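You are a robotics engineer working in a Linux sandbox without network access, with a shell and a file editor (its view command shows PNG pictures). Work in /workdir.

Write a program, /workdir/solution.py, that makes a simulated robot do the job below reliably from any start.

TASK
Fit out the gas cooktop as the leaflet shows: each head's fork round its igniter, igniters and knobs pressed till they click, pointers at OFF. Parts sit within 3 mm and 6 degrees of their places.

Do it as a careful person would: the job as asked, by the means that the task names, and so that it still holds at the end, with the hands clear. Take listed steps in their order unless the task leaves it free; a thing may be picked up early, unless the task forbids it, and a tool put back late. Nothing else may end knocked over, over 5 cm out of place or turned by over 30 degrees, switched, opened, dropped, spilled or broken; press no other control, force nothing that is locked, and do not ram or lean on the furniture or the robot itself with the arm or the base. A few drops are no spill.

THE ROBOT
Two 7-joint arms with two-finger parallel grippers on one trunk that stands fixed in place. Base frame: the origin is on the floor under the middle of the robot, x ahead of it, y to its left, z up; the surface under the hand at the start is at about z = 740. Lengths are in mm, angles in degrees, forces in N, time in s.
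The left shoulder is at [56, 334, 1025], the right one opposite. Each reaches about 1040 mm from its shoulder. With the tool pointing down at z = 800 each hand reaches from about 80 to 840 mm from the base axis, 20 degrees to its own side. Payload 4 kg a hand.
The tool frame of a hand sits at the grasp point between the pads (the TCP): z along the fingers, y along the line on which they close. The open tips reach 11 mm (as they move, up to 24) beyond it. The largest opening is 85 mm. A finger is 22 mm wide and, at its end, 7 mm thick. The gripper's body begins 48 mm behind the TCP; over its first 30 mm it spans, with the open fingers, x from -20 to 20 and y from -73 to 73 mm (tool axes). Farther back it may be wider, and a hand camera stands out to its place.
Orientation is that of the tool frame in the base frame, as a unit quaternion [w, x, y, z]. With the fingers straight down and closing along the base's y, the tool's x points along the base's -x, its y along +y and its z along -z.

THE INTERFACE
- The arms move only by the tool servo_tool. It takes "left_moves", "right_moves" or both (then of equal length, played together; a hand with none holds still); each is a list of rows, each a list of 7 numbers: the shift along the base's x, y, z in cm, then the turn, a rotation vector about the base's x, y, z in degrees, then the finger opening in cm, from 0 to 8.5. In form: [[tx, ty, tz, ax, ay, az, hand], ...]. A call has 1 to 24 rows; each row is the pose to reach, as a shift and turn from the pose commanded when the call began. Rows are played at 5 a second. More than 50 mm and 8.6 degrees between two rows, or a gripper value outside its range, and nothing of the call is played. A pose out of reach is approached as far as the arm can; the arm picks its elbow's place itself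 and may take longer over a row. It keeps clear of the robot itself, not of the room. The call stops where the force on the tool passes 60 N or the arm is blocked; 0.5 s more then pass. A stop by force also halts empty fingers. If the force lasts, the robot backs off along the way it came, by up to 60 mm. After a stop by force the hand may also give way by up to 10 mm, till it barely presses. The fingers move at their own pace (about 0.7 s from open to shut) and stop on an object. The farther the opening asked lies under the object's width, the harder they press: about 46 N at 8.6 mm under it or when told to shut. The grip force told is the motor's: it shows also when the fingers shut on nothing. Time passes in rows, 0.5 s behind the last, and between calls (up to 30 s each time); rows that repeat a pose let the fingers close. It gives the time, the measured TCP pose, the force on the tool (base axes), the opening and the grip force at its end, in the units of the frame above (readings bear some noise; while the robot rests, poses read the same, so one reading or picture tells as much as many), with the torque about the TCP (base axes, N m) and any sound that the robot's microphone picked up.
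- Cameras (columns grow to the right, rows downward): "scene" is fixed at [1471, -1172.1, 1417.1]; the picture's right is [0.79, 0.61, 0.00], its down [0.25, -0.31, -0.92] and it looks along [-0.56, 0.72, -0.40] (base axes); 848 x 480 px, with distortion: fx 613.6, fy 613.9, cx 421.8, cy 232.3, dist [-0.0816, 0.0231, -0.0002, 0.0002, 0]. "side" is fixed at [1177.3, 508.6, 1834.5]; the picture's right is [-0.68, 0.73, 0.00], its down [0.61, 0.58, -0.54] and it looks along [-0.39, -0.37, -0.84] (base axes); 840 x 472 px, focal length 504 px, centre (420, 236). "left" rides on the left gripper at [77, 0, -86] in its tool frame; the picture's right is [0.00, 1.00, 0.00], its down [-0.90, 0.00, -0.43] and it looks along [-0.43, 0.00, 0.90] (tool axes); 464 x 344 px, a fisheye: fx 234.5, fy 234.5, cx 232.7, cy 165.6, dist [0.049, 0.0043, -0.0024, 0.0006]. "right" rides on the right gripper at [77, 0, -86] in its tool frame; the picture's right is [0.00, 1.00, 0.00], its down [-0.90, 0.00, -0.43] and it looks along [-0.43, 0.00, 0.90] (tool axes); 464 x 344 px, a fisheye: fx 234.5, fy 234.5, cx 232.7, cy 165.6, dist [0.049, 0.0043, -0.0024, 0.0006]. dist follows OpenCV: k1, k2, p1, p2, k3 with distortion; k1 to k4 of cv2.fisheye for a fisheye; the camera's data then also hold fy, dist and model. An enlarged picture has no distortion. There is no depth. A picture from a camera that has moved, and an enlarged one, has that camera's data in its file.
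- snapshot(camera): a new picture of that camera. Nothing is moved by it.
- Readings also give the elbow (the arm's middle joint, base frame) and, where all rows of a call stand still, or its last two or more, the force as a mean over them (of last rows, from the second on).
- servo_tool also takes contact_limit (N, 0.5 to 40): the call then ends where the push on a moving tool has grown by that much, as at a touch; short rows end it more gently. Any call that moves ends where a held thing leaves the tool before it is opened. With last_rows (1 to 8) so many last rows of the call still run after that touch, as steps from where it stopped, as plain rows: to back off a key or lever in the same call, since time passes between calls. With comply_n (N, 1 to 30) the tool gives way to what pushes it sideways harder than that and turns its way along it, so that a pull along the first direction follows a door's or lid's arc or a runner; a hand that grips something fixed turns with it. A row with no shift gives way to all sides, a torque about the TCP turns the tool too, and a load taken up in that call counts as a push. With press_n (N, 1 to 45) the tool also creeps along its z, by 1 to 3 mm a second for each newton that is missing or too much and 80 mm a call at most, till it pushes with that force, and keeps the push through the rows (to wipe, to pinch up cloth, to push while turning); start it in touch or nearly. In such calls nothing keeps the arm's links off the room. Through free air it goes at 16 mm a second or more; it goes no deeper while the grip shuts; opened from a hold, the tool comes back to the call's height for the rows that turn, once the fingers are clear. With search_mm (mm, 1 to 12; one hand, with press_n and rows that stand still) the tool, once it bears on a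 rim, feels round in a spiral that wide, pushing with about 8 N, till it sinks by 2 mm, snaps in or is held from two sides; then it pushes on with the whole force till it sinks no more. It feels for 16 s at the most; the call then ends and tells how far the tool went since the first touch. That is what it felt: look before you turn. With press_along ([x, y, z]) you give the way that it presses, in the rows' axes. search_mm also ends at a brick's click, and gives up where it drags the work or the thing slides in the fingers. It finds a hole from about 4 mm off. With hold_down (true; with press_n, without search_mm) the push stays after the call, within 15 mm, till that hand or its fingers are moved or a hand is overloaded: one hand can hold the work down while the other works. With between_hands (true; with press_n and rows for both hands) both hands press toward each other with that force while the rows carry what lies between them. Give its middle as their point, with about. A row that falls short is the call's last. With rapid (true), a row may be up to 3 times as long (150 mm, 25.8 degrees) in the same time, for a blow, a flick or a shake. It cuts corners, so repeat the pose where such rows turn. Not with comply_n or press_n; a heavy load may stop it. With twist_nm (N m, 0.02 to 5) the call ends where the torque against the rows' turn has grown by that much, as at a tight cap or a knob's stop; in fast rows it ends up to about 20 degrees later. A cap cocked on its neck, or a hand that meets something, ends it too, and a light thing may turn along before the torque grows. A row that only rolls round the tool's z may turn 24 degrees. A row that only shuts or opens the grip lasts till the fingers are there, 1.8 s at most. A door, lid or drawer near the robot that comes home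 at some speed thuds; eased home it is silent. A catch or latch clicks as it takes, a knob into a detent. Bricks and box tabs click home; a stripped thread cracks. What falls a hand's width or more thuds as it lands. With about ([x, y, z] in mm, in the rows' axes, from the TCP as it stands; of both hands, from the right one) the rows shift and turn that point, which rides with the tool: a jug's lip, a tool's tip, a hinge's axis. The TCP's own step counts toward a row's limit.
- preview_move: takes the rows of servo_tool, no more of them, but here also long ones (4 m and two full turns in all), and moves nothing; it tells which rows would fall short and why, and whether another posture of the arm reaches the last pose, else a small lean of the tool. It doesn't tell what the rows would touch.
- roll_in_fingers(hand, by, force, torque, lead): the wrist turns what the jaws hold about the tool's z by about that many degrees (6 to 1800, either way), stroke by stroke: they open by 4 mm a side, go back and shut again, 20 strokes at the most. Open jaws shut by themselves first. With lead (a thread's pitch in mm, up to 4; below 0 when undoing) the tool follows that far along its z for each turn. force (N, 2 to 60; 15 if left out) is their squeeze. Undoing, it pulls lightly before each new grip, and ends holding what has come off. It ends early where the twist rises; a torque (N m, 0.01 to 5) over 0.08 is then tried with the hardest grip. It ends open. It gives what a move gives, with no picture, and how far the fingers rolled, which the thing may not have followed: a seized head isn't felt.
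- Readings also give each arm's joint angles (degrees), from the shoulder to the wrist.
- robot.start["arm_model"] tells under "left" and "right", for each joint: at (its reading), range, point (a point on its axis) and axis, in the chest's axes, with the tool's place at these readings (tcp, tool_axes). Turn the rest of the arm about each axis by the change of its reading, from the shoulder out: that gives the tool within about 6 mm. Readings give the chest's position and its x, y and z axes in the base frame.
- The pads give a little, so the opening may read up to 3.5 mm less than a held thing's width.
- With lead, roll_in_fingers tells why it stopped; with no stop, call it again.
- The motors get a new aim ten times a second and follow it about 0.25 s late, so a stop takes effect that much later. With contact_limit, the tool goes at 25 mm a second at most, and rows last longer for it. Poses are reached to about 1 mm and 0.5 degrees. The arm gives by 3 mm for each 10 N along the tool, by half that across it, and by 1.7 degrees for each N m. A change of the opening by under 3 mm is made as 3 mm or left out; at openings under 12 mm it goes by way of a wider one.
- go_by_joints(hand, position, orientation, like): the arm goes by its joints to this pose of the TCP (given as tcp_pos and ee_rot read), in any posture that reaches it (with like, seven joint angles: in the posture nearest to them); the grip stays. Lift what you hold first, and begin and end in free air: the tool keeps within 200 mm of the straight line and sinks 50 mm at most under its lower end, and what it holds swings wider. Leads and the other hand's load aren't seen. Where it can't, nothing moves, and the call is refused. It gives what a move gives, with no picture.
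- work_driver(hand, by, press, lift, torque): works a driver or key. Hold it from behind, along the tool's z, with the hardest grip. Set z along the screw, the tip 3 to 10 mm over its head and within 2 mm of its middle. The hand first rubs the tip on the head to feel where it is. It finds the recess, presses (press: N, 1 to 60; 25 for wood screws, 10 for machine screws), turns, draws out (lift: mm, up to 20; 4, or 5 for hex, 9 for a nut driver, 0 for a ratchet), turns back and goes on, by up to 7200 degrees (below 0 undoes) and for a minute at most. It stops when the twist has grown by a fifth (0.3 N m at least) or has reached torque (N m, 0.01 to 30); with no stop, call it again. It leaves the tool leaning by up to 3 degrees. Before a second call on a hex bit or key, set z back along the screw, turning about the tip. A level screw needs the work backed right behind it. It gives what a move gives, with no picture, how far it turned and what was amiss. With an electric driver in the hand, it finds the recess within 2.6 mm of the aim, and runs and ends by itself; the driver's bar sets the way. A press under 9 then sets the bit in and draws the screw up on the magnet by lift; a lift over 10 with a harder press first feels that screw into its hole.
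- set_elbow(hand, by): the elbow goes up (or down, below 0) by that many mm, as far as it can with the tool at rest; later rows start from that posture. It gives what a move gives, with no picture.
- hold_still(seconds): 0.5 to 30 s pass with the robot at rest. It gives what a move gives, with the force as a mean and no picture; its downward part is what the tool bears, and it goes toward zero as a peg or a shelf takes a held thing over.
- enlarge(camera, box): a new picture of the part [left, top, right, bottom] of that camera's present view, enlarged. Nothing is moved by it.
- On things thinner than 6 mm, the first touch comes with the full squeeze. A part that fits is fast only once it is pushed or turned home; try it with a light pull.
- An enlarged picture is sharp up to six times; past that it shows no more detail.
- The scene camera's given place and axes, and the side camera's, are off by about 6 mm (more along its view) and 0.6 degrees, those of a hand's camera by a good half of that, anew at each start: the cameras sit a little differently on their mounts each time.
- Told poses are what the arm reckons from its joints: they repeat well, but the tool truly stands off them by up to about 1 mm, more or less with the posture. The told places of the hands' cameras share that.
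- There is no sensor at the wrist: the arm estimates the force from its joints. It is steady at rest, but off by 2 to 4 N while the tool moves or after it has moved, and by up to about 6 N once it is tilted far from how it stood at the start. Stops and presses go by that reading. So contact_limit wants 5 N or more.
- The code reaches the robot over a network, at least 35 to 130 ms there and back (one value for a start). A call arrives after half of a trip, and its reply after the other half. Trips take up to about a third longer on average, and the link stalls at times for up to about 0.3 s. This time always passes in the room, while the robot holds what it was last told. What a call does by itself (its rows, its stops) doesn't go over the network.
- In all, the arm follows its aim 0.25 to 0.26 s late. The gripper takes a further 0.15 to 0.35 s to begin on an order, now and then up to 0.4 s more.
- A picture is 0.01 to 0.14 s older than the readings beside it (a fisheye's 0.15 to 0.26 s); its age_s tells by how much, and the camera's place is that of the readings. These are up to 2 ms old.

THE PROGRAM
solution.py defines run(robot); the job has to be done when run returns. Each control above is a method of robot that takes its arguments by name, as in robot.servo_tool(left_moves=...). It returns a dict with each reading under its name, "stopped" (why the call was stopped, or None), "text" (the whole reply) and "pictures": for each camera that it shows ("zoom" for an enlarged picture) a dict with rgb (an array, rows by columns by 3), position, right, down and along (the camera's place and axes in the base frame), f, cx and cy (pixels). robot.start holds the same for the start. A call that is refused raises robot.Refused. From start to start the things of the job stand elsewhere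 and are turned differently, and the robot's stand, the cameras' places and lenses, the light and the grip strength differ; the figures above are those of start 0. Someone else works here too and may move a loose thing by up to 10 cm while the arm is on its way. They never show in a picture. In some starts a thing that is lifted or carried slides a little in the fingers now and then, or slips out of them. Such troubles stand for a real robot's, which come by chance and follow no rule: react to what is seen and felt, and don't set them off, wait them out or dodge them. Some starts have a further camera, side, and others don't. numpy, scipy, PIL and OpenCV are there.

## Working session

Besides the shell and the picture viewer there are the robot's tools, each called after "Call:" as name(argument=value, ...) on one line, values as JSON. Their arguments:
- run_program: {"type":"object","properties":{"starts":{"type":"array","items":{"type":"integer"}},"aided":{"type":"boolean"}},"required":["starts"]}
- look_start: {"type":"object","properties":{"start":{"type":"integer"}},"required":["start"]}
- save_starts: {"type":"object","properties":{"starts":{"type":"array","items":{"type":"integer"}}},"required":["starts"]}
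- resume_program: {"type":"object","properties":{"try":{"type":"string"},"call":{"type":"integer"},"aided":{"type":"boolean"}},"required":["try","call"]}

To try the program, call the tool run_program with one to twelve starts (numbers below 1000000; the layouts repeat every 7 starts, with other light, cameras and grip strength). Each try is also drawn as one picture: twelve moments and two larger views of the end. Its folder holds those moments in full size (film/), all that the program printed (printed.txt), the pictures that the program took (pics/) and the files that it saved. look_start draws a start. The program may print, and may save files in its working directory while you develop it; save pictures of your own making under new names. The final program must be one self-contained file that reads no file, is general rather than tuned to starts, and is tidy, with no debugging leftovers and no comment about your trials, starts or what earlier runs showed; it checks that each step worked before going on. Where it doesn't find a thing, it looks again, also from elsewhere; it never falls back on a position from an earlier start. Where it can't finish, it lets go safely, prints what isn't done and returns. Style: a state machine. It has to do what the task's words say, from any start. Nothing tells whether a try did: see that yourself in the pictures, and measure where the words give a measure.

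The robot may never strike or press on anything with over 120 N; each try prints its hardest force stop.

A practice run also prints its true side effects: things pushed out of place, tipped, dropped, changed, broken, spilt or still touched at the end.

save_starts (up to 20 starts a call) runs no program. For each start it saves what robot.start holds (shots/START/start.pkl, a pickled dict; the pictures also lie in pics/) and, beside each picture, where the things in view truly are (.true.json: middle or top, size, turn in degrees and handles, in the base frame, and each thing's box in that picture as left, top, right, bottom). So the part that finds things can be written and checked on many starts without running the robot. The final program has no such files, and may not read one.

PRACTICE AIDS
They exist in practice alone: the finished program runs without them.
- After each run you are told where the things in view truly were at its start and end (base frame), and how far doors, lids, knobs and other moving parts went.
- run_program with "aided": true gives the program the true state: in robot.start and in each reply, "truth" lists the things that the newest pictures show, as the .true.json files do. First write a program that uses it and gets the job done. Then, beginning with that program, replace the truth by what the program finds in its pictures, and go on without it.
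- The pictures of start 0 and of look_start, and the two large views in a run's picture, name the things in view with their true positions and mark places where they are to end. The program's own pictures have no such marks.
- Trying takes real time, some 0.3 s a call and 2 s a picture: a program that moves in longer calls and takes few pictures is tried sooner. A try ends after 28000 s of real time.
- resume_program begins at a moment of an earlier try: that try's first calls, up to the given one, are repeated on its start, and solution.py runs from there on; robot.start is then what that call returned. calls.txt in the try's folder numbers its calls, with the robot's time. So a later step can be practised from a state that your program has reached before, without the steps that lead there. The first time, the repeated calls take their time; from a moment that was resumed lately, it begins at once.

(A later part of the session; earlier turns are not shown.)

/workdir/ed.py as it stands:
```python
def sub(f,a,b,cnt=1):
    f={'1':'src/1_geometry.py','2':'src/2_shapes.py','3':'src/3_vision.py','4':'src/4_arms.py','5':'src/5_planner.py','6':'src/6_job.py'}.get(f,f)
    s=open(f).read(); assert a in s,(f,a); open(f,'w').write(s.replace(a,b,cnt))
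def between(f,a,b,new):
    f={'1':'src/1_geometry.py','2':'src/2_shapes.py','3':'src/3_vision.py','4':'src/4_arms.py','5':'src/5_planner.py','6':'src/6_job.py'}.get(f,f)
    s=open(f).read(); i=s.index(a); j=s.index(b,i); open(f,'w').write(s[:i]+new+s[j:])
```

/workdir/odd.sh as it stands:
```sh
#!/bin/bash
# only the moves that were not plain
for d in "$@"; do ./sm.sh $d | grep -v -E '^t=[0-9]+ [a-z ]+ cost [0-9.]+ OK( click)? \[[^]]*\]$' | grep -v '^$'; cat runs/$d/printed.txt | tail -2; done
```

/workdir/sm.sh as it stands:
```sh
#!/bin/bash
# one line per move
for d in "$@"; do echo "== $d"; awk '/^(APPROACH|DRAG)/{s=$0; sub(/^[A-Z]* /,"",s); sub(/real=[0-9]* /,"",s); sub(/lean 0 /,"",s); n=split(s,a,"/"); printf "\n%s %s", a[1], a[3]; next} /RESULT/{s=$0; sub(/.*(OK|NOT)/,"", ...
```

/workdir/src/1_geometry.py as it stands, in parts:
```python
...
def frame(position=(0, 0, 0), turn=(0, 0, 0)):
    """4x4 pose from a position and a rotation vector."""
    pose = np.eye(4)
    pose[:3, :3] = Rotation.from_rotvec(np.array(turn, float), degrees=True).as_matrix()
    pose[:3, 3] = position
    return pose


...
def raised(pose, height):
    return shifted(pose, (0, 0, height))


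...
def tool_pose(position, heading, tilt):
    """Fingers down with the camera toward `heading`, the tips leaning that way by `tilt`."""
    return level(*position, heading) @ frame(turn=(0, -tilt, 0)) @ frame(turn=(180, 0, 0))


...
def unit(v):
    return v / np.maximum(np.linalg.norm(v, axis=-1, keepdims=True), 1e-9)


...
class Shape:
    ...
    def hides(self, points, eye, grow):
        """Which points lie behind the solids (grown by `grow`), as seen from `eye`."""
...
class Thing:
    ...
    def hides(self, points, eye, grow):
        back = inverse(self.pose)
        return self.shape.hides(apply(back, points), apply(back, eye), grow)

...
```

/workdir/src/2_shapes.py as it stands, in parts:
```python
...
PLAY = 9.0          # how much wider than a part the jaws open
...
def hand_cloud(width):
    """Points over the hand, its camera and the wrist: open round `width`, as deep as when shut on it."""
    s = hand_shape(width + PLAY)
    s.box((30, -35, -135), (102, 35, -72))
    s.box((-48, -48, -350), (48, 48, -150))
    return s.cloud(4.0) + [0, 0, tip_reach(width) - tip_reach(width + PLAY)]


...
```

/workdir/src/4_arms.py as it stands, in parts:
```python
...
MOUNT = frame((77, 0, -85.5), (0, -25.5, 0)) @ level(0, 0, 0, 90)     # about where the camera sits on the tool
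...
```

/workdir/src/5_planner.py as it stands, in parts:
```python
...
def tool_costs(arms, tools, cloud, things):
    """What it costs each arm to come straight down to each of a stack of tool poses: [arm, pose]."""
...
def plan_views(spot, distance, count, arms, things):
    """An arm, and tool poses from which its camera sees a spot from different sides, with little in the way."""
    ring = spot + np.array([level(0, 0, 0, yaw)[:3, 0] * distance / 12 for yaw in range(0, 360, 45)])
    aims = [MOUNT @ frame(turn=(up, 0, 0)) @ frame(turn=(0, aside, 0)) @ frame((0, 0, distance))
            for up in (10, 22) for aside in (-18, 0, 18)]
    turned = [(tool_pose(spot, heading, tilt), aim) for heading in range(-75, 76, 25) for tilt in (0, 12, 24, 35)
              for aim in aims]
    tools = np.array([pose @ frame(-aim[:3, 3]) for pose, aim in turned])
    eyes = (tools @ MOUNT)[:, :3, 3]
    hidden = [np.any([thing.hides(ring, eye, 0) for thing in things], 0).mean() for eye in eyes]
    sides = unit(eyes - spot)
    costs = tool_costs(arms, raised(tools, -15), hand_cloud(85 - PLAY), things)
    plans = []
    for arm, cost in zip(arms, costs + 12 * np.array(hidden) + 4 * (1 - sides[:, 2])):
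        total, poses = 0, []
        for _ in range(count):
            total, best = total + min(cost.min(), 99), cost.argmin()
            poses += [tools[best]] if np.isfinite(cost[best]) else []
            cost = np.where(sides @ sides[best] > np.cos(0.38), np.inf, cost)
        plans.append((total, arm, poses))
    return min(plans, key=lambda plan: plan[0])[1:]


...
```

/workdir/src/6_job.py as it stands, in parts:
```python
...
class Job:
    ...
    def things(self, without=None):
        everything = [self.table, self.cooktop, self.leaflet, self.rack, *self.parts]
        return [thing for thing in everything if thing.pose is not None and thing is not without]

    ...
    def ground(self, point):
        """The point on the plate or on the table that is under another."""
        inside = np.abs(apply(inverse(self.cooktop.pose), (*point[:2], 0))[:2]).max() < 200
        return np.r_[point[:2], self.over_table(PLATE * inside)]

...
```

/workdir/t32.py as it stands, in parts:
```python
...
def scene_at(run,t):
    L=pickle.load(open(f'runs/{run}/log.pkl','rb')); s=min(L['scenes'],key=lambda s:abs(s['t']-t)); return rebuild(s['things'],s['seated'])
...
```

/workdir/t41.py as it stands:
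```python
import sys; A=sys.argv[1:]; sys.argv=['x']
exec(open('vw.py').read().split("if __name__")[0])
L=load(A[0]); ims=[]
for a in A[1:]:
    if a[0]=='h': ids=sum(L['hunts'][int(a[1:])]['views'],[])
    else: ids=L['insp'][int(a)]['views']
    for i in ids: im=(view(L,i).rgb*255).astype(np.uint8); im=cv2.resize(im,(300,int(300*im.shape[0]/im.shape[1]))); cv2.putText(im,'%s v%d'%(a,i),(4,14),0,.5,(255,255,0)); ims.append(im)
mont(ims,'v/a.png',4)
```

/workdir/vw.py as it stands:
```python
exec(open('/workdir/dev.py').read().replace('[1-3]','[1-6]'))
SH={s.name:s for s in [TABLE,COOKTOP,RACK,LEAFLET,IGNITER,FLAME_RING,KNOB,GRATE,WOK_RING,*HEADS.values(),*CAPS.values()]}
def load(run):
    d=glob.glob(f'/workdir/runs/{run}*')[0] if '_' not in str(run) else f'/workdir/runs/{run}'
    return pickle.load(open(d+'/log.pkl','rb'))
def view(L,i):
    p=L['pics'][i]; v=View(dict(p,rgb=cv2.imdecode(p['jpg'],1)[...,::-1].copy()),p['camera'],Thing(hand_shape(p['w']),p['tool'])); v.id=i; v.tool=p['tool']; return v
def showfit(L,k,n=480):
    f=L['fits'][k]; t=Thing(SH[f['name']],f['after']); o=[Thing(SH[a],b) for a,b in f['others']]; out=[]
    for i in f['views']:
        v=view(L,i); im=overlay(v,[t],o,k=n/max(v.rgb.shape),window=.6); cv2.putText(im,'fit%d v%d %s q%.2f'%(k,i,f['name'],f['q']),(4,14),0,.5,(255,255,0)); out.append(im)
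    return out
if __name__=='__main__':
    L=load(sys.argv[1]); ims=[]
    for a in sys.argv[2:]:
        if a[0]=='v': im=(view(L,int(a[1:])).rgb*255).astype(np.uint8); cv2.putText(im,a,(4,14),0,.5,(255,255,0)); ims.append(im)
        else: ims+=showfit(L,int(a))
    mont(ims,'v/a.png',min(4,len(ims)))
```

Call:
run_program(starts=[49,50,51,52,53,54,55], aided=true)

```text
start 49: the program ran to its end; ended at 1493 s after 820 calls; force stops 0; side effects: none; picture: runs/021_start49/film.png
truly, at the start (base frame, mm): gas cooktop middle [657.0, -15.0, 772.0], turned 88.0 degrees; large burner head middle [782.0, -295.0, 746.0], turned 94.0 degrees; large burner cap middle [490.0, -304.0, 746.0], turned 82.0 degrees; pan grate middle [820.0, -466.0, 766.0], turned 65.0 degrees; medium burner head middle [683.0, -296.0, 746.0], turned 101.0 degrees; medium burner cap middle [635.0, 284.0, 746.0], turned 75.0 degrees; pan grate middle [552.0, -503.0, 766.0], turned 100.0 degrees; small burner head middle [577.0, -328.0, 746.0], turned 95.0 degrees; small burner cap middle [484.0, 268.0, 746.0], turned 57.0 degrees; pan grate middle [510.0, 477.0, 766.0], turned 102.0 degrees; flame ring middle [725.0, 337.0, 747.0], turned 86.0 degrees; wok ring middle [696.0, 563.0, 752.0], turned 89.0 degrees; igniter middle [785.0, 275.0, 763.0], turned 90.0 degrees; burner knob middle [868.0, 309.0, 752.0], turned 93.0 degrees; igniter middle [740.0, 275.0, 763.0], turned 90.0 degrees; burner knob middle [903.0, 394.0, 752.0], turned 86.0 degrees
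truly, at the end (base frame, mm): gas cooktop middle [657.0, -15.0, 772.0], turned 88.0 degrees; large burner head middle [571.0, -118.0, 800.0], turned 89.0 degrees; large burner cap middle [581.0, -118.0, 815.0], turned -19.0 degrees; pan grate middle [579.0, -118.0, 812.0], turned -2.0 degrees; medium burner head middle [541.0, 93.0, 801.0], turned 91.0 degrees; medium burner cap middle [549.0, 93.0, 808.0], turned 49.0 degrees; pan grate middle [550.0, 94.0, 812.0], turned 88.0 degrees; small burner head middle [742.0, 88.0, 800.0], turned 89.0 degrees; small burner cap middle [750.0, 87.0, 807.0], turned 100.0 degrees; pan grate middle [750.0, 87.0, 812.0], turned 88.0 degrees; flame ring middle [580.0, -118.0, 807.0], turned -48.0 degrees; wok ring middle [579.0, -118.0, 844.0], turned -2.0 degrees; igniter middle [717.0, 88.0, 804.0], turned 82.0 degrees; burner knob middle [815.0, -66.0, 803.0], turned 88.0 degrees; igniter middle [535.0, -116.0, 804.0], turned 54.0 degrees; burner knob middle [811.0, -190.0, 803.0], turned 91.0 degrees
The cooktop is fitted out.

start 50: the program ran to its end; ended at 1318 s after 761 calls; force stops 0; side effects: none; picture: runs/021_start50/film.png
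truly, at the start (base frame, mm): gas cooktop middle [655.0, 12.0, 772.0], turned 90.0 degrees; large burner head middle [805.0, -306.0, 746.0], turned 78.0 degrees; large burner cap middle [412.0, -279.0, 746.0], turned 80.0 degrees; pan grate middle [769.0, -488.0, 766.0], turned 79.0 degrees; medium burner head middle [682.0, -275.0, 746.0], turned 87.0 degrees; medium burner cap middle [608.0, 322.0, 746.0], turned 74.0 degrees; pan grate middle [478.0, -460.0, 766.0], turned 98.0 degrees; small burner head middle [581.0, -260.0, 746.0], turned 95.0 degrees; small burner cap middle [514.0, 290.0, 746.0], turned 106.0 degrees; pan grate middle [450.0, 458.0, 766.0], turned 90.0 degrees; flame ring middle [693.0, 380.0, 747.0], turned 97.0 degrees; wok ring middle [664.0, 495.0, 752.0], turned 85.0 degrees; igniter middle [785.0, 275.0, 763.0], turned 90.0 degrees; burner knob middle [909.0, 331.0, 752.0], turned 88.0 degrees; igniter middle [740.0, 275.0, 763.0], turned 90.0 degrees; burner knob middle [786.0, 337.0, 752.0], turned 92.0 degrees
truly, at the end (base frame, mm): gas cooktop middle [655.0, 12.0, 772.0], turned 90.0 degrees; large burner head middle [572.0, -93.0, 800.0], turned 90.0 degrees; large burner cap middle [581.0, -93.0, 815.0], turned 101.0 degrees; pan grate middle [581.0, -93.0, 812.0], turned 90.0 degrees; medium burner head middle [537.0, 117.0, 801.0], turned 93.0 degrees; medium burner cap middle [546.0, 117.0, 808.0], turned 118.0 degrees; pan grate middle [545.0, 117.0, 812.0], turned 90.0 degrees; small burner head middle [736.0, 118.0, 800.0], turned 89.0 degrees; small burner cap middle [745.0, 117.0, 807.0], turned 128.0 degrees; pan grate middle [746.0, 117.0, 812.0], turned 90.0 degrees; flame ring middle [581.0, -93.0, 807.0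], turned 57.0 degrees; wok ring middle [580.0, -93.0, 844.0], turned 0.0 degrees; igniter middle [712.0, 117.0, 804.0], turned 76.0 degrees; burner knob middle [815.0, -95.0, 803.0], turned 90.0 degrees; igniter middle [537.0, -93.0, 804.0], turned 57.0 degrees; burner knob middle [815.0, -157.0, 803.0], turned 89.0 degrees
The cooktop is fitted out.

start 51: the program ran to its end; ended at 1177 s after 688 calls; force stops 0; side effects: none; picture: runs/021_start51/film.png
truly, at the start (base frame, mm): gas cooktop middle [666.0, -10.0, 772.0], turned 90.0 degrees; large burner head middle [783.0, -316.0, 746.0], turned 81.0 degrees; large burner cap middle [419.0, -288.0, 746.0], turned 97.0 degrees; pan grate middle [779.0, -477.0, 766.0], turned 79.0 degrees; medium burner head middle [679.0, -315.0, 746.0], turned 83.0 degrees; medium burner cap middle [631.0, 280.0, 746.0], turned 82.0 degrees; pan grate middle [478.0, -443.0, 766.0], turned 96.0 degrees; small burner head middle [564.0, -283.0, 746.0], turned 104.0 degrees; small burner cap middle [454.0, 258.0, 746.0], turned 91.0 degrees; pan grate middle [484.0, 453.0, 766.0], turned 93.0 degrees; flame ring middle [707.0, 362.0, 747.0], turned 88.0 degrees; wok ring middle [696.0, 489.0, 752.0], turned 96.0 degrees; igniter middle [785.0, 275.0, 763.0], turned 90.0 degrees; burner knob middle [914.0, 274.0, 752.0], turned 81.0 degrees; igniter middle [740.0, 275.0, 763.0], turned 90.0 degrees; burner knob middle [857.0, 432.0, 752.0], turned 88.0 degrees
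truly, at the end (base frame, mm): gas cooktop middle [666.0, -10.0, 772.0], turned 90.0 degrees; large burner head middle [582.0, -115.0, 800.0], turned 91.0 degrees; large burner cap middle [589.0, -114.0, 815.0], turned 174.0 degrees; pan grate middle [591.0, -116.0, 812.0], turned 90.0 degrees; medium burner head middle [547.0, 94.0, 801.0], turned 94.0 degrees; medium burner cap middle [555.0, 95.0, 808.0], turned 176.0 degrees; pan grate middle [755.0, 95.0, 812.0], turned 90.0 degrees; small burner head middle [747.0, 95.0, 800.0], turned 91.0 degrees; small burner cap middle [756.0, 95.0, 807.0], turned -89.0 degrees; pan grate middle [555.0, 95.0, 812.0], turned 90.0 degrees; flame ring middle [590.0, -114.0, 807.0], turned 34.0 degrees; wok ring middle [592.0, -116.0, 844.0], turned 0.0 degrees; igniter middle [722.0, 95.0, 804.0], turned 77.0 degrees; burner knob middle [826.0, -55.0, 803.0], turned 90.0 degrees; igniter middle [548.0, -116.0, 804.0], turned 52.0 degrees; burner knob middle [826.0, -117.0, 803.0], turned 90.0 degrees
The cooktop is fitted out.

start 52: the program ran to its end; ended at 1739 s after 963 calls; force stops 0; side effects: none; picture: runs/021_start52/film.png
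truly, at the start (base frame, mm): gas cooktop middle [678.0, -9.0, 772.0], turned 85.0 degrees; large burner head middle [776.0, -307.0, 746.0], turned 95.0 degrees; large burner cap middle [468.0, -312.0, 746.0], turned 65.0 degrees; pan grate middle [748.0, -468.0, 766.0], turned 80.0 degrees; medium burner head middle [680.0, -287.0, 746.0], turned 91.0 degrees; medium burner cap middle [608.0, 303.0, 746.0], turned 84.0 degrees; pan grate middle [468.0, -485.0, 766.0], turned 95.0 degrees; small burner head middle [592.0, -313.0, 746.0], turned 106.0 degrees; small burner cap middle [501.0, 280.0, 746.0], turned 79.0 degrees; pan grate middle [493.0, 461.0, 766.0], turned 75.0 degrees; flame ring middle [666.0, 394.0, 747.0], turned 79.0 degrees; wok ring middle [693.0, 551.0, 752.0], turned 88.0 degrees; igniter middle [785.0, 275.0, 763.0], turned 90.0 degrees; burner knob middle [808.0, 335.0, 752.0], turned 63.0 degrees; igniter middle [740.0, 275.0, 763.0], turned 90.0 degrees; burner knob middle [884.0, 367.0, 752.0], turned 77.0 degrees
truly, at the end (base frame, mm): gas cooktop middle [678.0, -9.0, 772.0], turned 85.0 degrees; large burner head middle [586.0, -107.0, 801.0], turned 86.0 degrees; large burner cap middle [595.0, -109.0, 816.0], turned 85.0 degrees; pan grate middle [576.0, 105.0, 812.0], turned 85.0 degrees; medium burner head middle [568.0, 106.0, 801.0], turned 89.0 degrees; medium burner cap middle [577.0, 105.0, 808.0], turned 54.0 degrees; pan grate middle [594.0, -107.0, 812.0], turned 85.0 degrees; small burner head middle [768.0, 90.0, 800.0], turned 85.0 degrees; small burner cap middle [777.0, 88.0, 807.0], turned 124.0 degrees; pan grate middle [777.0, 88.0, 812.0], turned 85.0 degrees; flame ring middle [595.0, -108.0, 808.0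], turned 29.0 degrees; wok ring middle [594.0, -108.0, 844.0], turned -4.0 degrees; igniter middle [539.0, 108.0, 804.0], turned 72.0 degrees; burner knob middle [834.0, -67.0, 803.0], turned 85.0 degrees; igniter middle [743.0, 91.0, 804.0], turned 142.0 degrees; burner knob middle [829.0, -129.0, 803.0], turned 83.0 degrees
The cooktop is fitted out.

start 53: the program ran to its end; ended at 1006 s after 621 calls; force stops 0; side effects: none; picture: runs/021_start53/film.png
truly, at the start (base frame, mm): gas cooktop middle [689.0, -4.0, 772.0], turned 94.0 degrees; large burner head middle [790.0, -299.0, 746.0], turned 67.0 degrees; large burner cap middle [455.0, -300.0, 746.0], turned 90.0 degrees; pan grate middle [769.0, -465.0, 766.0], turned 84.0 degrees; medium burner head middle [678.0, -313.0, 746.0], turned 109.0 degrees; medium burner cap middle [624.0, 306.0, 746.0], turned 81.0 degrees; pan grate middle [493.0, -469.0, 766.0], turned 83.0 degrees; small burner head middle [586.0, -303.0, 746.0], turned 94.0 degrees; small burner cap middle [445.0, 297.0, 746.0], turned 78.0 degrees; pan grate middle [489.0, 478.0, 766.0], turned 96.0 degrees; flame ring middle [699.0, 395.0, 747.0], turned 86.0 degrees; wok ring middle [683.0, 542.0, 752.0], turned 104.0 degrees; igniter middle [785.0, 275.0, 763.0], turned 90.0 degrees; burner knob middle [856.0, 340.0, 752.0], turned 74.0 degrees; igniter middle [740.0, 275.0, 763.0], turned 90.0 degrees; burner knob middle [773.0, 422.0, 752.0], turned 90.0 degrees
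truly, at the end (base frame, mm): gas cooktop middle [689.0, -4.0, 772.0], turned 94.0 degrees; large burner head middle [613.0, -115.0, 801.0], turned 96.0 degrees; large burner cap middle [622.0, -115.0, 816.0], turned 99.0 degrees; pan grate middle [622.0, -115.0, 812.0], turned 94.0 degrees; medium burner head middle [563.0, 92.0, 800.0], turned 93.0 degrees; medium burner cap middle [572.0, 92.0, 807.0], turned 38.0 degrees; pan grate middle [571.0, 92.0, 812.0], turned 94.0 degrees; small burner head middle [762.0, 106.0, 800.0], turned 94.0 degrees; small burner cap middle [771.0, 107.0, 807.0], turned -165.0 degrees; pan grate middle [771.0, 106.0, 812.0], turned 94.0 degrees; flame ring middle [622.0, -115.0, 808.0], turned 34.0 degrees; wok ring middle [622.0, -114.0, 844.0], turned 94.0 degrees; igniter middle [738.0, 104.0, 804.0], turned 75.0 degrees; burner knob middle [861.0, -162.0, 803.0], turned 93.0 degrees; igniter middle [579.0, -118.0, 804.0], turned 57.0 degrees; burner knob middle [852.0, -39.0, 803.0], turned 94.0 degrees
The cooktop is fitted out.

start 54: the program ran to its end; ended at 1813 s after 811 calls; force stops 0; side effects: none; picture: runs/021_start54/film.png
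truly, at the start (base frame, mm): gas cooktop middle [689.0, -13.0, 772.0], turned 89.0 degrees; large burner head middle [825.0, -297.0, 746.0], turned 103.0 degrees; large burner cap middle [510.0, -312.0, 746.0], turned 92.0 degrees; pan grate middle [737.0, -451.0, 766.0], turned 86.0 degrees; medium burner head middle [692.0, -293.0, 746.0], turned 59.0 degrees; medium burner cap middle [611.0, 289.0, 746.0], turned 81.0 degrees; pan grate middle [509.0, -492.0, 766.0], turned 90.0 degrees; small burner head middle [595.0, -304.0, 746.0], turned 93.0 degrees; small burner cap middle [500.0, 277.0, 746.0], turned 105.0 degrees; pan grate middle [506.0, 469.0, 766.0], turned 123.0 degrees; flame ring middle [691.0, 398.0, 747.0], turned 102.0 degrees; wok ring middle [705.0, 530.0, 752.0], turned 90.0 degrees; igniter middle [785.0, 275.0, 763.0], turned 90.0 degrees; burner knob middle [869.0, 291.0, 752.0], turned 89.0 degrees; igniter middle [740.0, 275.0, 763.0], turned 90.0 degrees; burner knob middle [774.0, 344.0, 752.0], turned 84.0 degrees
truly, at the end (base frame, mm): gas cooktop middle [689.0, -13.0, 772.0], turned 89.0 degrees; large burner head middle [858.0, -331.0, 746.0], turned 102.0 degrees; large burner cap middle [510.0, -312.0, 746.0], turned 92.0 degrees; pan grate middle [581.0, 93.0, 812.0], turned 89.0 degrees; medium burner head middle [572.0, 93.0, 800.0], turned 90.0 degrees; medium burner cap middle [580.0, 94.0, 807.0], turned 60.0 degrees; pan grate middle [611.0, -117.0, 812.0], turned 89.0 degrees; small burner head middle [772.0, 91.0, 800.0], turned 89.0 degrees; small burner cap middle [780.0, 91.0, 807.0], turned 145.0 degrees; pan grate middle [781.0, 90.0, 812.0], turned 89.0 degrees; flame ring middle [691.0, 398.0, 747.0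], turned 102.0 degrees; wok ring middle [612.0, -117.0, 844.0], turned -1.0 degrees; igniter middle [569.0, -117.0, 804.0], turned 55.0 degrees; burner knob middle [848.0, -62.0, 803.0], turned 87.0 degrees; igniter middle [542.0, 94.0, 804.0], turned 70.0 degrees; burner knob middle [847.0, -124.0, 803.0], turned 90.0 degrees
The cooktop is fitted out.

start 55: the program ran to its end; ended at 1082 s after 627 calls; force stops 0; side effects: none; picture: runs/021_start55/film.png
truly, at the start (base frame, mm): gas cooktop middle [692.0, -5.0, 772.0], turned 94.0 degrees; large burner head middle [781.0, -295.0, 746.0], turned 84.0 degrees; large burner cap middle [481.0, -295.0, 746.0], turned 101.0 degrees; pan grate middle [764.0, -466.0, 766.0], turned 69.0 degrees; medium burner head middle [683.0, -290.0, 746.0], turned 81.0 degrees; medium burner cap middle [639.0, 282.0, 746.0], turned 98.0 degrees; pan grate middle [466.0, -464.0, 766.0], turned 71.0 degrees; small burner head middle [583.0, -281.0, 746.0], turned 95.0 degrees; small burner cap middle [563.0, 305.0, 746.0], turned 73.0 degrees; pan grate middle [513.0, 445.0, 766.0], turned 93.0 degrees; flame ring middle [682.0, 372.0, 747.0], turned 62.0 degrees; wok ring middle [698.0, 537.0, 752.0], turned 90.0 degrees; igniter middle [785.0, 275.0, 763.0], turned 90.0 degrees; burner knob middle [896.0, 294.0, 752.0], turned 77.0 degrees; igniter middle [740.0, 275.0, 763.0], turned 90.0 degrees; burner knob middle [768.0, 405.0, 752.0], turned 119.0 degrees
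truly, at the end (base frame, mm): gas cooktop middle [692.0, -5.0, 772.0], turned 94.0 degrees; large burner head middle [616.0, -115.0, 800.0], turned 94.0 degrees; large burner cap middle [625.0, -114.0, 815.0], turned 93.0 degrees; pan grate middle [574.0, 94.0, 812.0], turned 94.0 degrees; medium burner head middle [567.0, 91.0, 801.0], turned 97.0 degrees; medium burner cap middle [575.0, 92.0, 808.0], turned 92.0 degrees; pan grate middle [625.0, -115.0, 812.0], turned 94.0 degrees; small burner head middle [766.0, 106.0, 800.0], turned 94.0 degrees; small burner cap middle [775.0, 107.0, 807.0], turned 102.0 degrees; pan grate middle [774.0, 106.0, 812.0], turned 94.0 degrees; flame ring middle [624.0, -114.0, 807.0], turned 21.0 degrees; wok ring middle [624.0, -115.0, 844.0], turned 4.0 degrees; igniter middle [741.0, 104.0, 804.0], turned 81.0 degrees; burner knob middle [855.0, -39.0, 803.0], turned 95.0 degrees; igniter middle [582.0, -118.0, 804.0], turned 56.0 degrees; burner knob middle [863.0, -163.0, 803.0], turned 94.0 degrees
The cooktop is fitted out.
```

```bash
cd /workdir; ./odd.sh $(cd runs; ls -d 021_*) | sed -e 's/ DROP heldF PUT_BACK FORGET([a-z]*)/ D/' -e 's/ cost / c/' | grep -v -E "^REPORT|fitted out|c[0-9.]+ D insp\+$" | cut -c1-150; grep -c "^DROP" runs/021_*/log.txt | tr '\n' ' '; grep -h GIVEUP runs/021_*/log.txt | cut -c1-250; grep -h -E "leant|hardest press|upper arm on|Traceback|REFUSED" runs/021_*/log.txt | cut -c1-200 | head
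```

```text
== 021_start49
t=254 large head right c0.6 PUT_BACK FORGET(large) insp+
t=429 flame ring left lean 10 c2.9 OK [-0. 1.7 1.4 0.2 0. ]
t=725 small knob left c1.8 NOT [ 0. 0.3 0.6 -0.1 0. ] PUSH OK click [ 0. 0. 0. -0. 0.]
t=836 relay left lean 90 c9.5 OK [-2.4 0.2 -0.2 -0.1 0.7]
t=893 relay left lean 90 c3.4 FORGET(knob) insp+
t=965 large knob right lean 1 c0.3 NOT [ 0. 0.7 0.5 -0.1 0. ] PUSH OK click [ 0. 0. 0. -0. 0.]
t=1056 medium knob right c1.7 NOT [-0.1 0.2 0.7 0.5 0. ] PUSH OK click [-0. 0. 0. 0. 0.]
t=1175 large grate right lean 18 c1.6 OK [ 0.7 -0.1 -0.2 -0.1 0. ]
t=1450 wok ring right lean 4 c0.1 OK [ 0.5 -0. -1.2 -0.3 0. ]
== 021_start50
t=297 medium cap left c0.8 D FORGET(small) insp- insp+ hunt insp+
t=389 relay left lean 178 c13.8 FORGET(medium) insp+
t=465 medium cap left lean 1 c1.7 OK [ 0.4 -0.7 0.6 -0.1 0. ]
t=501 small cap left lean 1 c1.5 OK [-0.1 0. -0.1 0. 0. ]
t=558 small knob left c1.7 NOT [ 0.1 0.2 0.7 -0.3 0. ] PUSH OK click [-0. 0. 0. 0. 0.]
t=654 medium knob left c4.2 NOT [-0.1 0.2 0.8 -0. 0. ] PUSH OK click [0. 0. 0. 0. 0.]
t=754 drag [ 0. 29. 0.] left lean 91 c6.5 FORGET(knob) insp+
t=813 drag [ 0. 14. 0.] left lean 91 c6.4 FORGET(knob) insp+
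t=871 drag [ 0. 14. 0.] left lean 90 c6.7 FORGET(knob) insp+
t=931 relay left lean 91 c4.8 NOT [-0. -3.5 0.4 0. 0.7]
t=975 relay left lean 89 c3.3 FORGET(knob) insp+
t=1047 large knob right lean 1 c4.9 NOT [ 0.4 0.3 -0.5 -0.2 0. ] PUSH OK click [ 0. 0. 0. -0. 0.]
== 021_start51
t=454 medium cap left lean 1 c4.2 OK [ 1. -0.3 0.7 0.4 0. ]
t=602 relay left lean 174 c15.1 FORGET(small) insp+
t=687 small cap left lean 2 c1.5 OK [-0.3 0.3 -0.2 0.2 0. ]
t=808 large knob right lean 1 c0.4 OK click [ 0. 0. 0. -0. 0.]
t=850 medium knob left c6.5 NOT [ 0.3 -0.4 1.4 -0.1 0. ] PUSH OK click [ 0. 0. 0. -0. 0.]
t=1004 small grate left lean 10 c0.7 OK [-1. 0.6 -0.2 0.2 0. ]
t=1130 wok ring right lean 11 c0.3 OK [ 0.5 -0.3 -1.8 -0.3 0. ]
== 021_start52
t=110 drag [-2. 15. 0.] left lean 89 c5.3 FORGET(igniter) insp+
t=164 drag [-2. 15. 0.] left lean 89 c6.8 FORGET(igniter) insp+
t=228 drag [-2. 15. 0.] left lean 90 c8.5 FORGET(igniter) insp+
t=282 drag [-5. 16. 0.] left lean 89 c1.0 FORGET(igniter) insp+
t=332 drag [-6. 18. 0.] left lean 90 c0.7 FORGET(igniter) insp+
t=378 drag [ 5. 34. 0.] left lean 88 c0.7 FORGET(igniter) insp+
t=429 drag [12. 20. 0.] left lean 90 c1.8 FORGET(igniter) insp+
t=482 relay left lean 90 c14.7 NOT [ 3.3 -0.7 -0. -0.3 1.7]
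t=522 relay left lean 88 c3.7 OK [-0.1 -0.1 2.5 0.1 0. ]
t=649 relay right lean 89 c7.9 OK [ 0.2 -0.1 -0.3 0.2 0. ]
t=896 medium cap left c1.0 NOT [-0.4 -3.3 0.7 -0.2 0. ]
t=923 medium cap left c1.6 FORGET(medium) insp+
t=965 medium cap left lean 3 c1.6 OK [-0.2 0.2 -0. -0. 0. ]
t=1108 relay left lean 2 c6.3 PUT_BACK FORGET(knob) insp+
t=1161 relay left lean 2 c5.6 OK [-0.2 -0.7 0.8 -0.2 0. ]
t=1199 medium knob right c0.7 NOT [-0. 0.8 0.4 -0.6 0. ] PUSH OK click [ 0. 0. 0. -0. 0.]
t=1314 small knob left c3.4 NOT [ 0.1 0.3 1.5 -0.1 0. ] PUSH OK click [0. 0. 0. 0. 0.]
t=1405 large knob right c1.1 NOT [-0.3 0.5 1.7 0.2 0. ] PUSH OK click [-0. 0. 0. -0. 0.]
== 021_start53
t=477 relay left lean 43 c0.9 OK [ 1. -0.3 -0.5 0. 0.1]
t=632 large knob right c3.7 NOT [-0.3 0.3 0.2 0.2 0. ] PUSH OK click [0. 0. 0. 0. 0.]
t=738 medium knob right c2.9 NOT [-0.2 0.9 0.9 0.2 0. ] PUSH OK click [ 0. 0. 0. -0. 0.]
t=961 wok ring left lean 8 c0.4 OK [ 0.4 0.1 -1.4 -0.2 0. ]
== 021_start54
t=144 large igniter left c0.0 OK click [0. 0. 0. 0. 0.] GIVEUP
t=232 large head right lean 2 c6.4 FORGET(large) insp- insp- insp- insp- insp- hunt insp- insp- insp- hunt insp- insp- insp- hunt insp- insp- insp- hu
t=1129 medium head right c2.1 D insp+ hunt hunt
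t=1246 small head right c2.3 OK [ 0.3 -0.1 -0.6 -0.4 0. ] GIVEUP
t=1335 small knob left c2.8 D insp+ hunt hunt
t=1383 small knob left lean 2 c3.0 NOT [ 0.1 0.4 0.3 -0.1 0. ] PUSH OK click [0. 0. 0. 0. 0.]
t=1515 relay left c6.9 D insp+ hunt hunt
t=1574 medium knob right lean 4 c2.0 OK click [ 0. -0. 0. 0. 0.]
t=1717 wok ring left c0.2 D insp+ hunt hunt
t=1767 wok ring left lean 1 c0.2 OK [-0.4 -0.6 -1. -0.2 0. ]
== 021_start55
t=439 large cap right lean 6 c1.2 OK [ 0.6 0.2 -0.4 -0. 0. ]
t=501 small knob left c3.0 NOT [-0. -0.1 0.6 0.4 0. ] PUSH OK click [0. 0. 0. 0. 0.]
t=581 medium knob right c1.4 NOT [-0.1 0.1 1.2 0.3 0. ] PUSH OK click [0. 0. 0. 0. 0.]
t=641 relay left c8.0 PUT_BACK FORGET(knob) insp+
t=688 relay left lean 1 c8.0 OK [0. 0.3 0.8 0.2 0. ]
t=1028 wok ring left lean 3 c0.2 OK [-0.2 -0.7 -0.9 0. 0. ]
runs/021_start49/log.txt:9 runs/021_start50/log.txt:4 runs/021_start51/log.txt:7 runs/021_start52/log.txt:6 runs/021_start53/log.txt:4 runs/021_start54/log.txt:6 runs/021_start55/log.txt:4 GIVEUP ['small igniter'] [('igniter', array([693., 201., 746.,  -0.,  90.]), 1)]
GIVEUP ['large head'] [('large head', None, 2)]
```

```bash
cd /workdir && grep -E "^DROP|HUNT[0-9]|INSPECT|FORGET|fit.*large head" runs/021_start54/log.txt | cut -c1-130 | tr -s ' ' | sed -n '1,60p' | grep -A16 "DROP large head"; python3 t41.py 021_start54 h2 2 3
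```

```text
DROP large head from [ 781. -261. 815. 101. 0.]
 FORGET large head [ 729. -232. 824. 98. 1.]
 HUNT1 [ 729. -232. 751.]
 INSPECT1 large head [ 789. -267. 746.] v [76, 77, 78] True [ 790.1 -266. 739.6 103.3 2. ] | vs truth [ 1.9 1.8 -0.4] ya
 fit80 large head v[79] q0.05 [ 795.5 -261.1 739.7 -75.1 2. ] | vs truth [-54.2 71.8 -0.3] yaw -177.1 tilt 0
 FORGET large head [ 790. -266. 740. 103. 2.]
 HUNT2 [ 790. -266. 751.]
 INSPECT2 large head [ 867. -328. 746.] v [89] False
 INSPECT3 large head [ 851. -319. 791.] v [90, 91, 92] False
 INSPECT4 large head [ 853. -238. 773.] v [93, 94, 95] False
 INSPECT5 large head [ 701. -282. 809.] v [96, 97, 98] False
 INSPECT6 large head [ 790. -266. 751.] v [99, 100, 101] False
 HUNT3 [ 870. -180. 797.]
 INSPECT7 large head [ 857. -299. 791.] v [111, 112, 113] False
 INSPECT8 large head [ 917. -184. 782.] v [114, 115, 116] False
 INSPECT9 large head [ 846. -276. 827.] v [117, 118, 119] False
 HUNT4 [ 870. -360. 751.]
```

View /workdir/v/a.png

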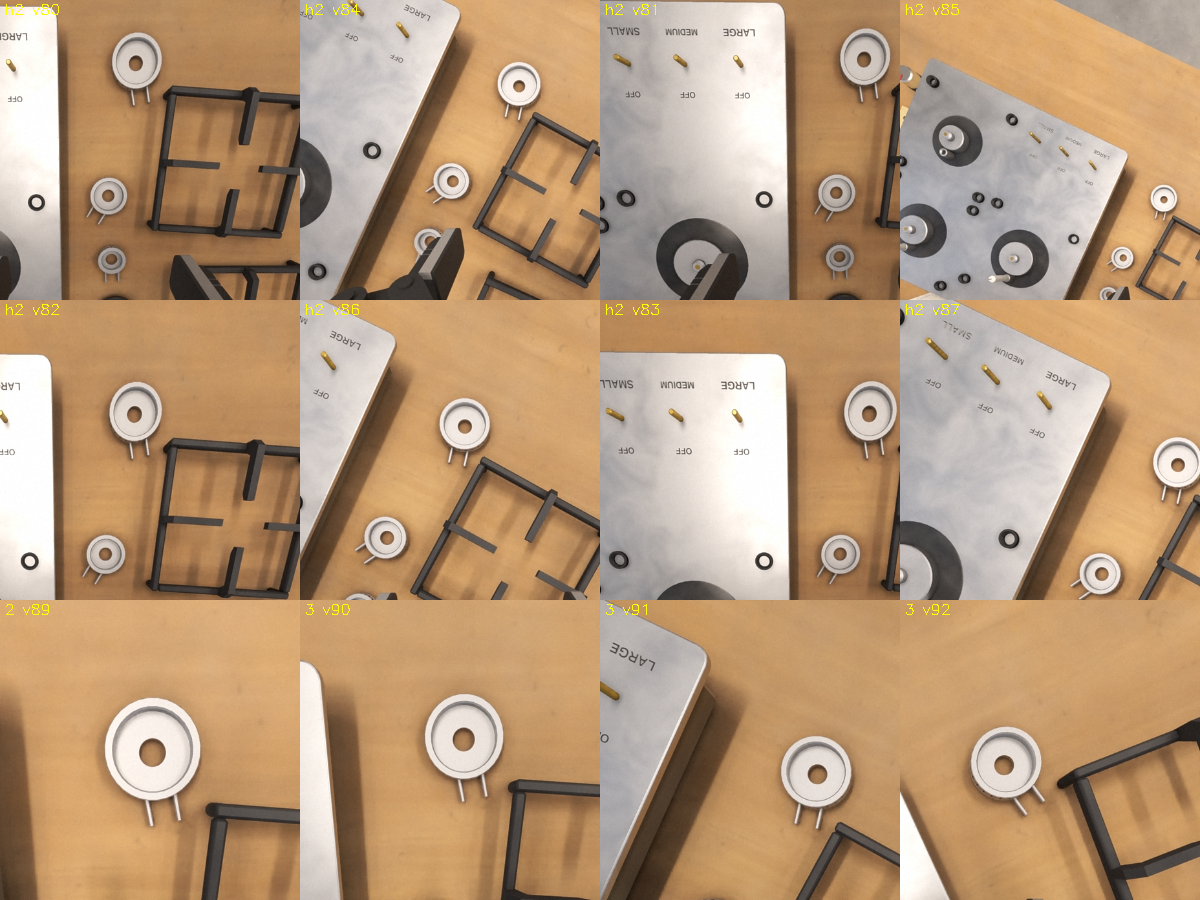

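```bash
cd /workdir && cat t32.py | cut -c1-200 | head -24; grep -E "INSPECT0" runs/021_start54/log.txt | tr -s ' '; grep -n -E "^CHOOSE|GIVEUP" runs/021_start54/log.txt | head -5
```

```text
import sys
exec(open('t12.py').read().split("if __name__")[0]); SH={s.name:s for s in [TABLE,COOKTOP,RACK,LEAFLET,IGNITER,FLAME_RING,KNOB,GRATE,WOK_RING,*HEADS.values(),*CAPS.values()]}
def rebuild(things,seated=()):
    r=R(); r.start=pickle.load(open(f'shots/0/start.pkl','rb')); j=Job(r)
    for a,b in things:
        if a in('cooktop','leaflet','rack','table'): getattr(j,a).pose=b
        else: next(p for p in j.parts if p.shape.name==a and p.pose is None).pose=b
    j.table.pose=level(0,0,j.cooktop.pose[2,3]-46)
    for s in j.seats:
        if s.name in seated: s.part=min([p for p in j.parts if p.shape is s.shape and p.pose is not None],key=lambda p:apart(p.pose,j.place(s)))
    kin(j); return j
def scene_at(run,t):
    L=pickle.load(open(f'runs/{run}/log.pkl','rb')); s=min(L['scenes'],key=lambda s:abs(s['t']-t)); return rebuild(s['things'],s['seated'])
if __name__=='__main__':
    j=scene_at('015_start33',164); part=next(p for p in j.parts if p.pose is not None and lean_of(p.pose)>45)
    print([j.place(s)[:3,3].round() for s in j.free_spots(part)])
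    for n in range(4):
        t0=time.time(); m=j.move=j.rescue(part); print(m.cost,lean_of(j.place(m.seat)),'%.1fs'%(time.time()-t0)); play(j); m.seat.part=None
        if lean_of(part.pose)<45: break
 INSPECT0 igniter [711. 205. 746.] v [55, 56, 57] True [692.8 201.5 745.7 -0.4 90.1] | vs truth [-75.7 -73.6 -17.3] yaw -0.4 tilt 0
72:CHOOSE_MOVE t=65 real=93
105:CHOOSE_MOVE t=98 real=126
137:CHOOSE_MOVE t=144 real=170
170:CHOOSE_MOVE t=180 real=201
172:GIVEUP ['small igniter'] [('igniter', array([693., 201., 746.,  -0.,  90.]), 1)]
```

```bash
cd /workdir && cat > t43.py <<'E'
import sys; sys.argv=['x']
from t32 import *
j=scene_at('021_start54',65)
for p in j.parts: p.pose=None
for d,n in ((190,3),(330,2)):
    for x in (330,600,850,900,950,1000):
        out=[]
        for y in (-600,-330,0,250,450):
            spot=j.ground(np.array([x,y]))+[0,0,8]; t0=time.time(); arm,P=plan_views(spot,d,n,j.arms,j.things()); E=[(p@MOUNT)[:3,3]-spot for p in P]
            sep=max([np.degrees(np.arccos(min(1,unit(a)@unit(b)))) for a in E for b in E] or [0])
            out.append('%d %2.0f° d%3.0f e%2.0f'%(len(P),sep,np.mean([np.linalg.norm(e) for e in E]) if E else 0,min([np.degrees(np.arcsin(unit(e)[2])) for e in E] or [0])))
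        print(d,x,' | '.join(out),'%.1fs'%(time.time()-t0))
E
python3 t43.py; cat > /tmp/e.py <<'E'
from ed import *
between('5',"    aims = [MOUNT @ frame(turn=(up","    plans = []",'''    aims = [MOUNT @ frame(turn=(up, 0, 0)) @ frame(turn=(0, aside, 0)) @ frame((0, 0, distance * farther))
            for up, farther in ((10, 1), (22, 1), (22, 1.4)) for aside in (-18, 0, 18)]
    tools = np.array([tool_pose(spot, heading, tilt) @ frame(-aim[:3, 3])
                      for heading in range(-75, 76, 25) for tilt in (0, 12, 24, 35, 48) for aim in aims])
    eyes = (tools @ MOUNT)[:, :3, 3]
    hidden = np.array([np.any([thing.hides(ring, eye, 0) for thing in things], 0).mean() for eye in eyes])
    sides, far = unit(eyes - spot), np.linalg.norm(eyes - spot, axis=1) / distance - 1
    costs = tool_costs(arms, raised(tools, -15), hand_cloud(85 - PLAY), things)
''')
sub('5',"costs + 12 * np.array(hidden) + 4 * (1 - sides[:, 2])","costs + 12 * hidden + 4 * (1 - sides[:, 2]) + 10 * far")
sub('5',"            cost = np.where(sides @ sides[best] > np.cos(0.38), np.inf, cost)\n","            cost = cost + np.interp(np.linalg.norm(sides - sides[best], axis=1), (0.1, 0.11, 0.38), (np.inf, 40, 0))\n")
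E
python3 /tmp/e.py; echo; python3 t43.py
```

```text
190 330 3 46° d190 e66 | 0  0° d  0 e 0 | 0  0° d  0 e 0 | 3 36° d190 e72 | 3 39° d190 e64 0.1s
190 600 3 25° d190 e70 | 3 46° d190 e66 | 3 23° d190 e66 | 3 46° d190 e66 | 3 23° d190 e66 0.1s
190 850 3 49° d190 e64 | 3 38° d190 e54 | 3 42° d190 e58 | 2 25° d190 e63 | 3 50° d190 e63 0.1s
190 900 3 55° d190 e54 | 3 38° d190 e54 | 0  0° d  0 e 0 | 2 25° d190 e64 | 3 42° d190 e58 0.1s
190 950 2 29° d190 e54 | 3 55° d190 e54 | 0  0° d  0 e 0 | 1  0° d190 e70 | 3 55° d190 e54 0.1s
190 1000 2 22° d190 e54 | 1  0° d190 e71 | 0  0° d  0 e 0 | 1  0° d190 e64 | 2 31° d190 e54 0.1s
330 330 2 23° d330 e66 | 2 27° d330 e66 | 2 25° d330 e63 | 2 23° d330 e66 | 2 23° d330 e66 0.1s
330 600 2 23° d330 e70 | 2 23° d330 e70 | 2 23° d330 e70 | 2 23° d330 e70 | 2 23° d330 e70 0.1s
330 850 2 25° d330 e64 | 2 25° d330 e63 | 2 29° d330 e54 | 2 25° d330 e64 | 2 25° d330 e64 0.1s
330 900 2 26° d330 e64 | 2 25° d330 e64 | 2 26° d330 e64 | 2 25° d330 e64 | 2 31° d330 e70 0.1s
330 950 2 29° d330 e54 | 2 29° d330 e54 | 2 29° d330 e54 | 2 29° d330 e54 | 2 29° d330 e54 0.1s
330 1000 2 31° d330 e54 | 1  0° d330 e71 | 1  0° d330 e58 | 2 29° d330 e54 | 2 29° d330 e54 0.1s

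190 330 3 46° d190 e66 | 3 22° d266 e43 | 3 70° d266 e43 | 3 36° d190 e72 | 3 39° d190 e64 0.2s
190 600 3 25° d190 e70 | 3 46° d190 e66 | 3 23° d190 e66 | 3 46° d190 e66 | 3 23° d190 e66 0.2s
190 850 3 49° d190 e64 | 3 38° d190 e53 | 3 42° d190 e58 | 3 29° d190 e53 | 3 50° d190 e63 0.1s
190 900 3 55° d190 e54 | 3 25° d190 e58 | 3 59° d266 e54 | 3 25° d190 e58 | 3 42° d190 e58 0.1s
190 950 3 48° d190 e54 | 3 55° d190 e54 | 3 50° d266 e46 | 3 48° d215 e53 | 3 47° d190 e54 0.2s
190 1000 3 38° d215 e43 | 3 28° d215 e43 | 3 37° d266 e45 | 3 38° d241 e43 | 3 36° d190 e59 0.2s
330 330 2 23° d330 e66 | 2 27° d330 e66 | 2 25° d330 e63 | 2 23° d330 e66 | 2 23° d330 e66 0.1s
330 600 2 23° d330 e70 | 2 23° d330 e70 | 2 23° d330 e70 | 2 23° d330 e70 | 2 23° d330 e70 0.1s
330 850 2 25° d330 e64 | 2 25° d330 e63 | 2 29° d330 e54 | 2 25° d330 e64 | 2 25° d330 e64 0.2s
330 900 2 26° d330 e64 | 2 25° d330 e64 | 2 26° d330 e64 | 2 25° d330 e64 | 2 31° d330 e70 0.1s
330 950 2 29° d330 e54 | 2 29° d330 e54 | 2 22° d330 e54 | 2 29° d330 e54 | 2 29° d330 e54 0.1s
330 1000 2 22° d330 e58 | 2 22° d330 e54 | 2 22° d330 e43 | 2 29° d330 e54 | 2 29° d330 e54 0.1s
```

```bash
cd /workdir && g(){ awk -v T="t=$2 " 'index($0,"APPROACH " T)==1{p=1} p&&/^(CHOOSE|HUNT)/{exit} p' runs/$1/log.txt | sed -e 's/ q \[[^]]*\]//' -e 's/ el \[[^]]*\]//' -e "s/\['stops so far[^]]*\]//" -e 's/the force on the tool changed.*/touch/' -e "s/'press_along': \[0, 0, -1\], //" | tr -s ' ' | cut -c1-${W:-135} | tail -${3:-14}; }; declare -f g > g.sh; g 021_start52 896 16; g 021_start52 923 8; echo; g 021_start52 1108 8;  g 021_start55 641 8; g 021_start49 254 8
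```

```text
 fit146 cooktop v[215, 216] q0.99 [676.9 -7.9 786.8 85.2 0.2] | vs truth [-1.1 1. 0.8] yaw 0.2 tilt 0
 fit147 medium head v[215, 216] q0.82 [575.7 106. 795.4 84.2 0.1] | vs truth [-0.8 1.9 0.3] yaw -4.8 tilt 1
ALIGN t=913 real=932
 #508 915.3 l n7 [573.9 107.5 860.6] h-35 t9 err [ 0.4 -0.3 -0.4] 0.3 F [0.2, -0.2, -1.3] w 56.0 36.2 
 #509 916.7 l n4 [573.2 107.3 844.6] h-35 t9 err [-0.3 -0.5 -0.1] 0.3 F [-2.5, -1.7, -1.2] w 56.0 36.7 
 #510 918.0 l n4 [573.3 107.9 836.6] h-34 t9 err [-0.2 0.1 -0.1] 0.5 F [-0.5, -0.5, -2.0] w 56.0 36.7 
 fit148 medium cap v[217] q0.86 [574.8 106.9 811.8 60.5 0.6] | vs truth [-0.2 1. 1.3] yaw 0.5 tilt 1
 held True [-0.1 -1.43 -0.39 -0.72 -0.25 -0.03]
SEAT_PART t=918 real=935
 #512 919.9 l n6 {'contact_limit': 8} [575.1 107.1 827.1] h-35 t9 err [ 1.7 -0.7 2. ] 0.2 F [-0.6, -0.1, 2.7] w 56.0 36.6 
RELEASE t=920 real=937
 #513 921.0 l n1 [574.1 106.8 825.1] h-35 t9 err [-1. -0.3 -2. ] 0.1 F [-0.5, 0.4, -0.2] w 64.8 0.0 
 #514 923.2 l n8 [574.5 107. 894.7] h-35 t9 err [ 0.4 0.2 -0.4] 0.1 F [-0.2, 0.2, 0.2] w 64.8 0.1 
CHECK t=923 real=940
 fit149 medium cap v[218] q0.46 [578.7 104. 802.3 60. 1.2] | vs truth [ 1.6 -0.9 0.8] yaw 1.0 tilt 1
 RESULT medium cap NOT [-0.4 -3.3 0.7 -0.2 0. ]
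APPROACH t=923 real=943 medium cap / medium cap / left lean 0 cost 1.6
 #516 925.9 l n4 [578.2 104.1 897.2] h-35 t10 err [ 1. -0.9 0.3] 0.4 F [-0.8, 0.0, -1.0] w 64.8 0.1 
 fit150 medium cap v[219] q0.47 [578.5 103.9 802.3 60. 0. ] | vs truth [ 1.5 -1.1 0.8] yaw 1.0 tilt 1
 FORGET medium cap [579. 104. 802. 60. 0.]

 #630 1124.0 l n5 [855. 260.6 808.1] h-42 t26 err [ 1.3 -1.3 0.4] 0.2 F [-0.5, 0.4, 0.3] w 45.2 0.1 
 #631 1125.4 l n4 [854.2 262.4 797.4] h-42 t26 err [ 0.5 0.5 -0.3] 0.2 F [0.6, -0.3, 0.1] w 45.2 0.0 
 #632 1127.4 l n7 {'contact_limit': 8} [853.6 261.6 768.8] h-42 t26 err [-0.1 -0.3 -0.5] 0.3 F [-0.1, 0.0, -0.5] w 45.2 0.0 
 #633 1128.9 l n1 [853.5 261.4 769.8] h-42 t26 err [-0.1 -0.2 1. ] 0.0 F [-0.6, -0.4, -0.8] w 0.0 27.5 
PUT_BACK t=1129 real=1150
 #634 1130.3 l n1 [853.5 261.3 769.8] h-42 t26 err [ 0. -0.1 0. ] 0.0 F [-0.7, -0.4, -0.8] w 44.4 0.1 
 #635 1132.0 l n6 [853.3 261.4 839.9] h-42 t26 err [-0.2 0.1 0.1] 0.0 F [-1.2, -0.3, -1.2] w 44.4 0.1 
 FORGET knob [859. 258. 741. 115. 2.]
 #414 652.3 l n5 [765.7 403.7 803.1] h52 t10 err [ 0.8 -0.6 -0. ] 0.2 F [-0.8, 1.0, 0.2] w 45.2 0.2 
 #415 653.7 l n4 [764.6 404.1 793. ] h52 t10 err [-0.3 -0.2 -0.1] 0.4 F [-5.2, -1.4, -0.4] w 45.2 0.1 
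 #416 655.7 l n7 {'contact_limit': 8} [765. 404.3 766.8] h52 t10 err [ 0.1 -0. 0.2] 0.5 F [-1.7, -0.8, 2.1] w 45.2 0.1 
 #417 657.3 l n1 [765. 404.4 767. ] h52 t10 err [0. 0.1 0.2] 0.0 F [-1.8, -0.8, 2.0] w 0.0 29.5 
PUT_BACK t=657 real=691
 #418 658.9 l n1 [765. 404.4 766.9] h52 t10 err [ 0. 0. -0.1] 0.0 F [-1.8, -0.8, 2.1] w 44.4 0.0 
 #419 660.8 l n6 [765.3 404.5 837. ] h52 t10 err [0.3 0.1 0.1] 0.0 F [-0.4, 0.3, -0.5] w 44.4 0.0 
 FORGET knob [766. 406. 739. 119. 0.]
 #173 261.2 r n6 [ 788.8 -297.9 787.9] h44 t15 err [-0.9 0.3 0.2] 0.2 F [0.8, 1.0, 1.0] w 70.8 0.1 
 #174 262.6 r n4 [ 789.1 -298. 777.5] h44 t15 err [-0.6 0.2 -0.2] 0.2 F [2.2, 0.2, 0.1] w 70.8 0.0 
 #175 264.0 r n4 {'contact_limit': 8} [ 790.6 -297.4 763.9] h44 t15 err [0.9 0.8 0.7] 0.1 F [1.3, 0.5, 1.1] w 70.8 0.0 
 #176 265.8 r n1 [ 792.4 -299. 768.2] h44 t15 err [ 1.8 -1.6 4.3] 0.5 F [0.7, 0.2, 4.1] w 0.0 28.1 
PUT_BACK t=266 real=267
 #177 268.2 r n1 [ 792.4 -299.5 767.7] h44 t15 err [ 0. -0.5 -0.5] 0.1 F [0.6, 0.3, -0.2] w 71.1 0.0 
 #178 270.0 r n6 [ 790.4 -298. 833.4] h44 t15 err [-2. 1.5 -4.3] 0.5 F [1.0, 1.1, -0.5] w 71.1 0.0 
 FORGET large head [ 791. -296. 741. 94. 0.]
```

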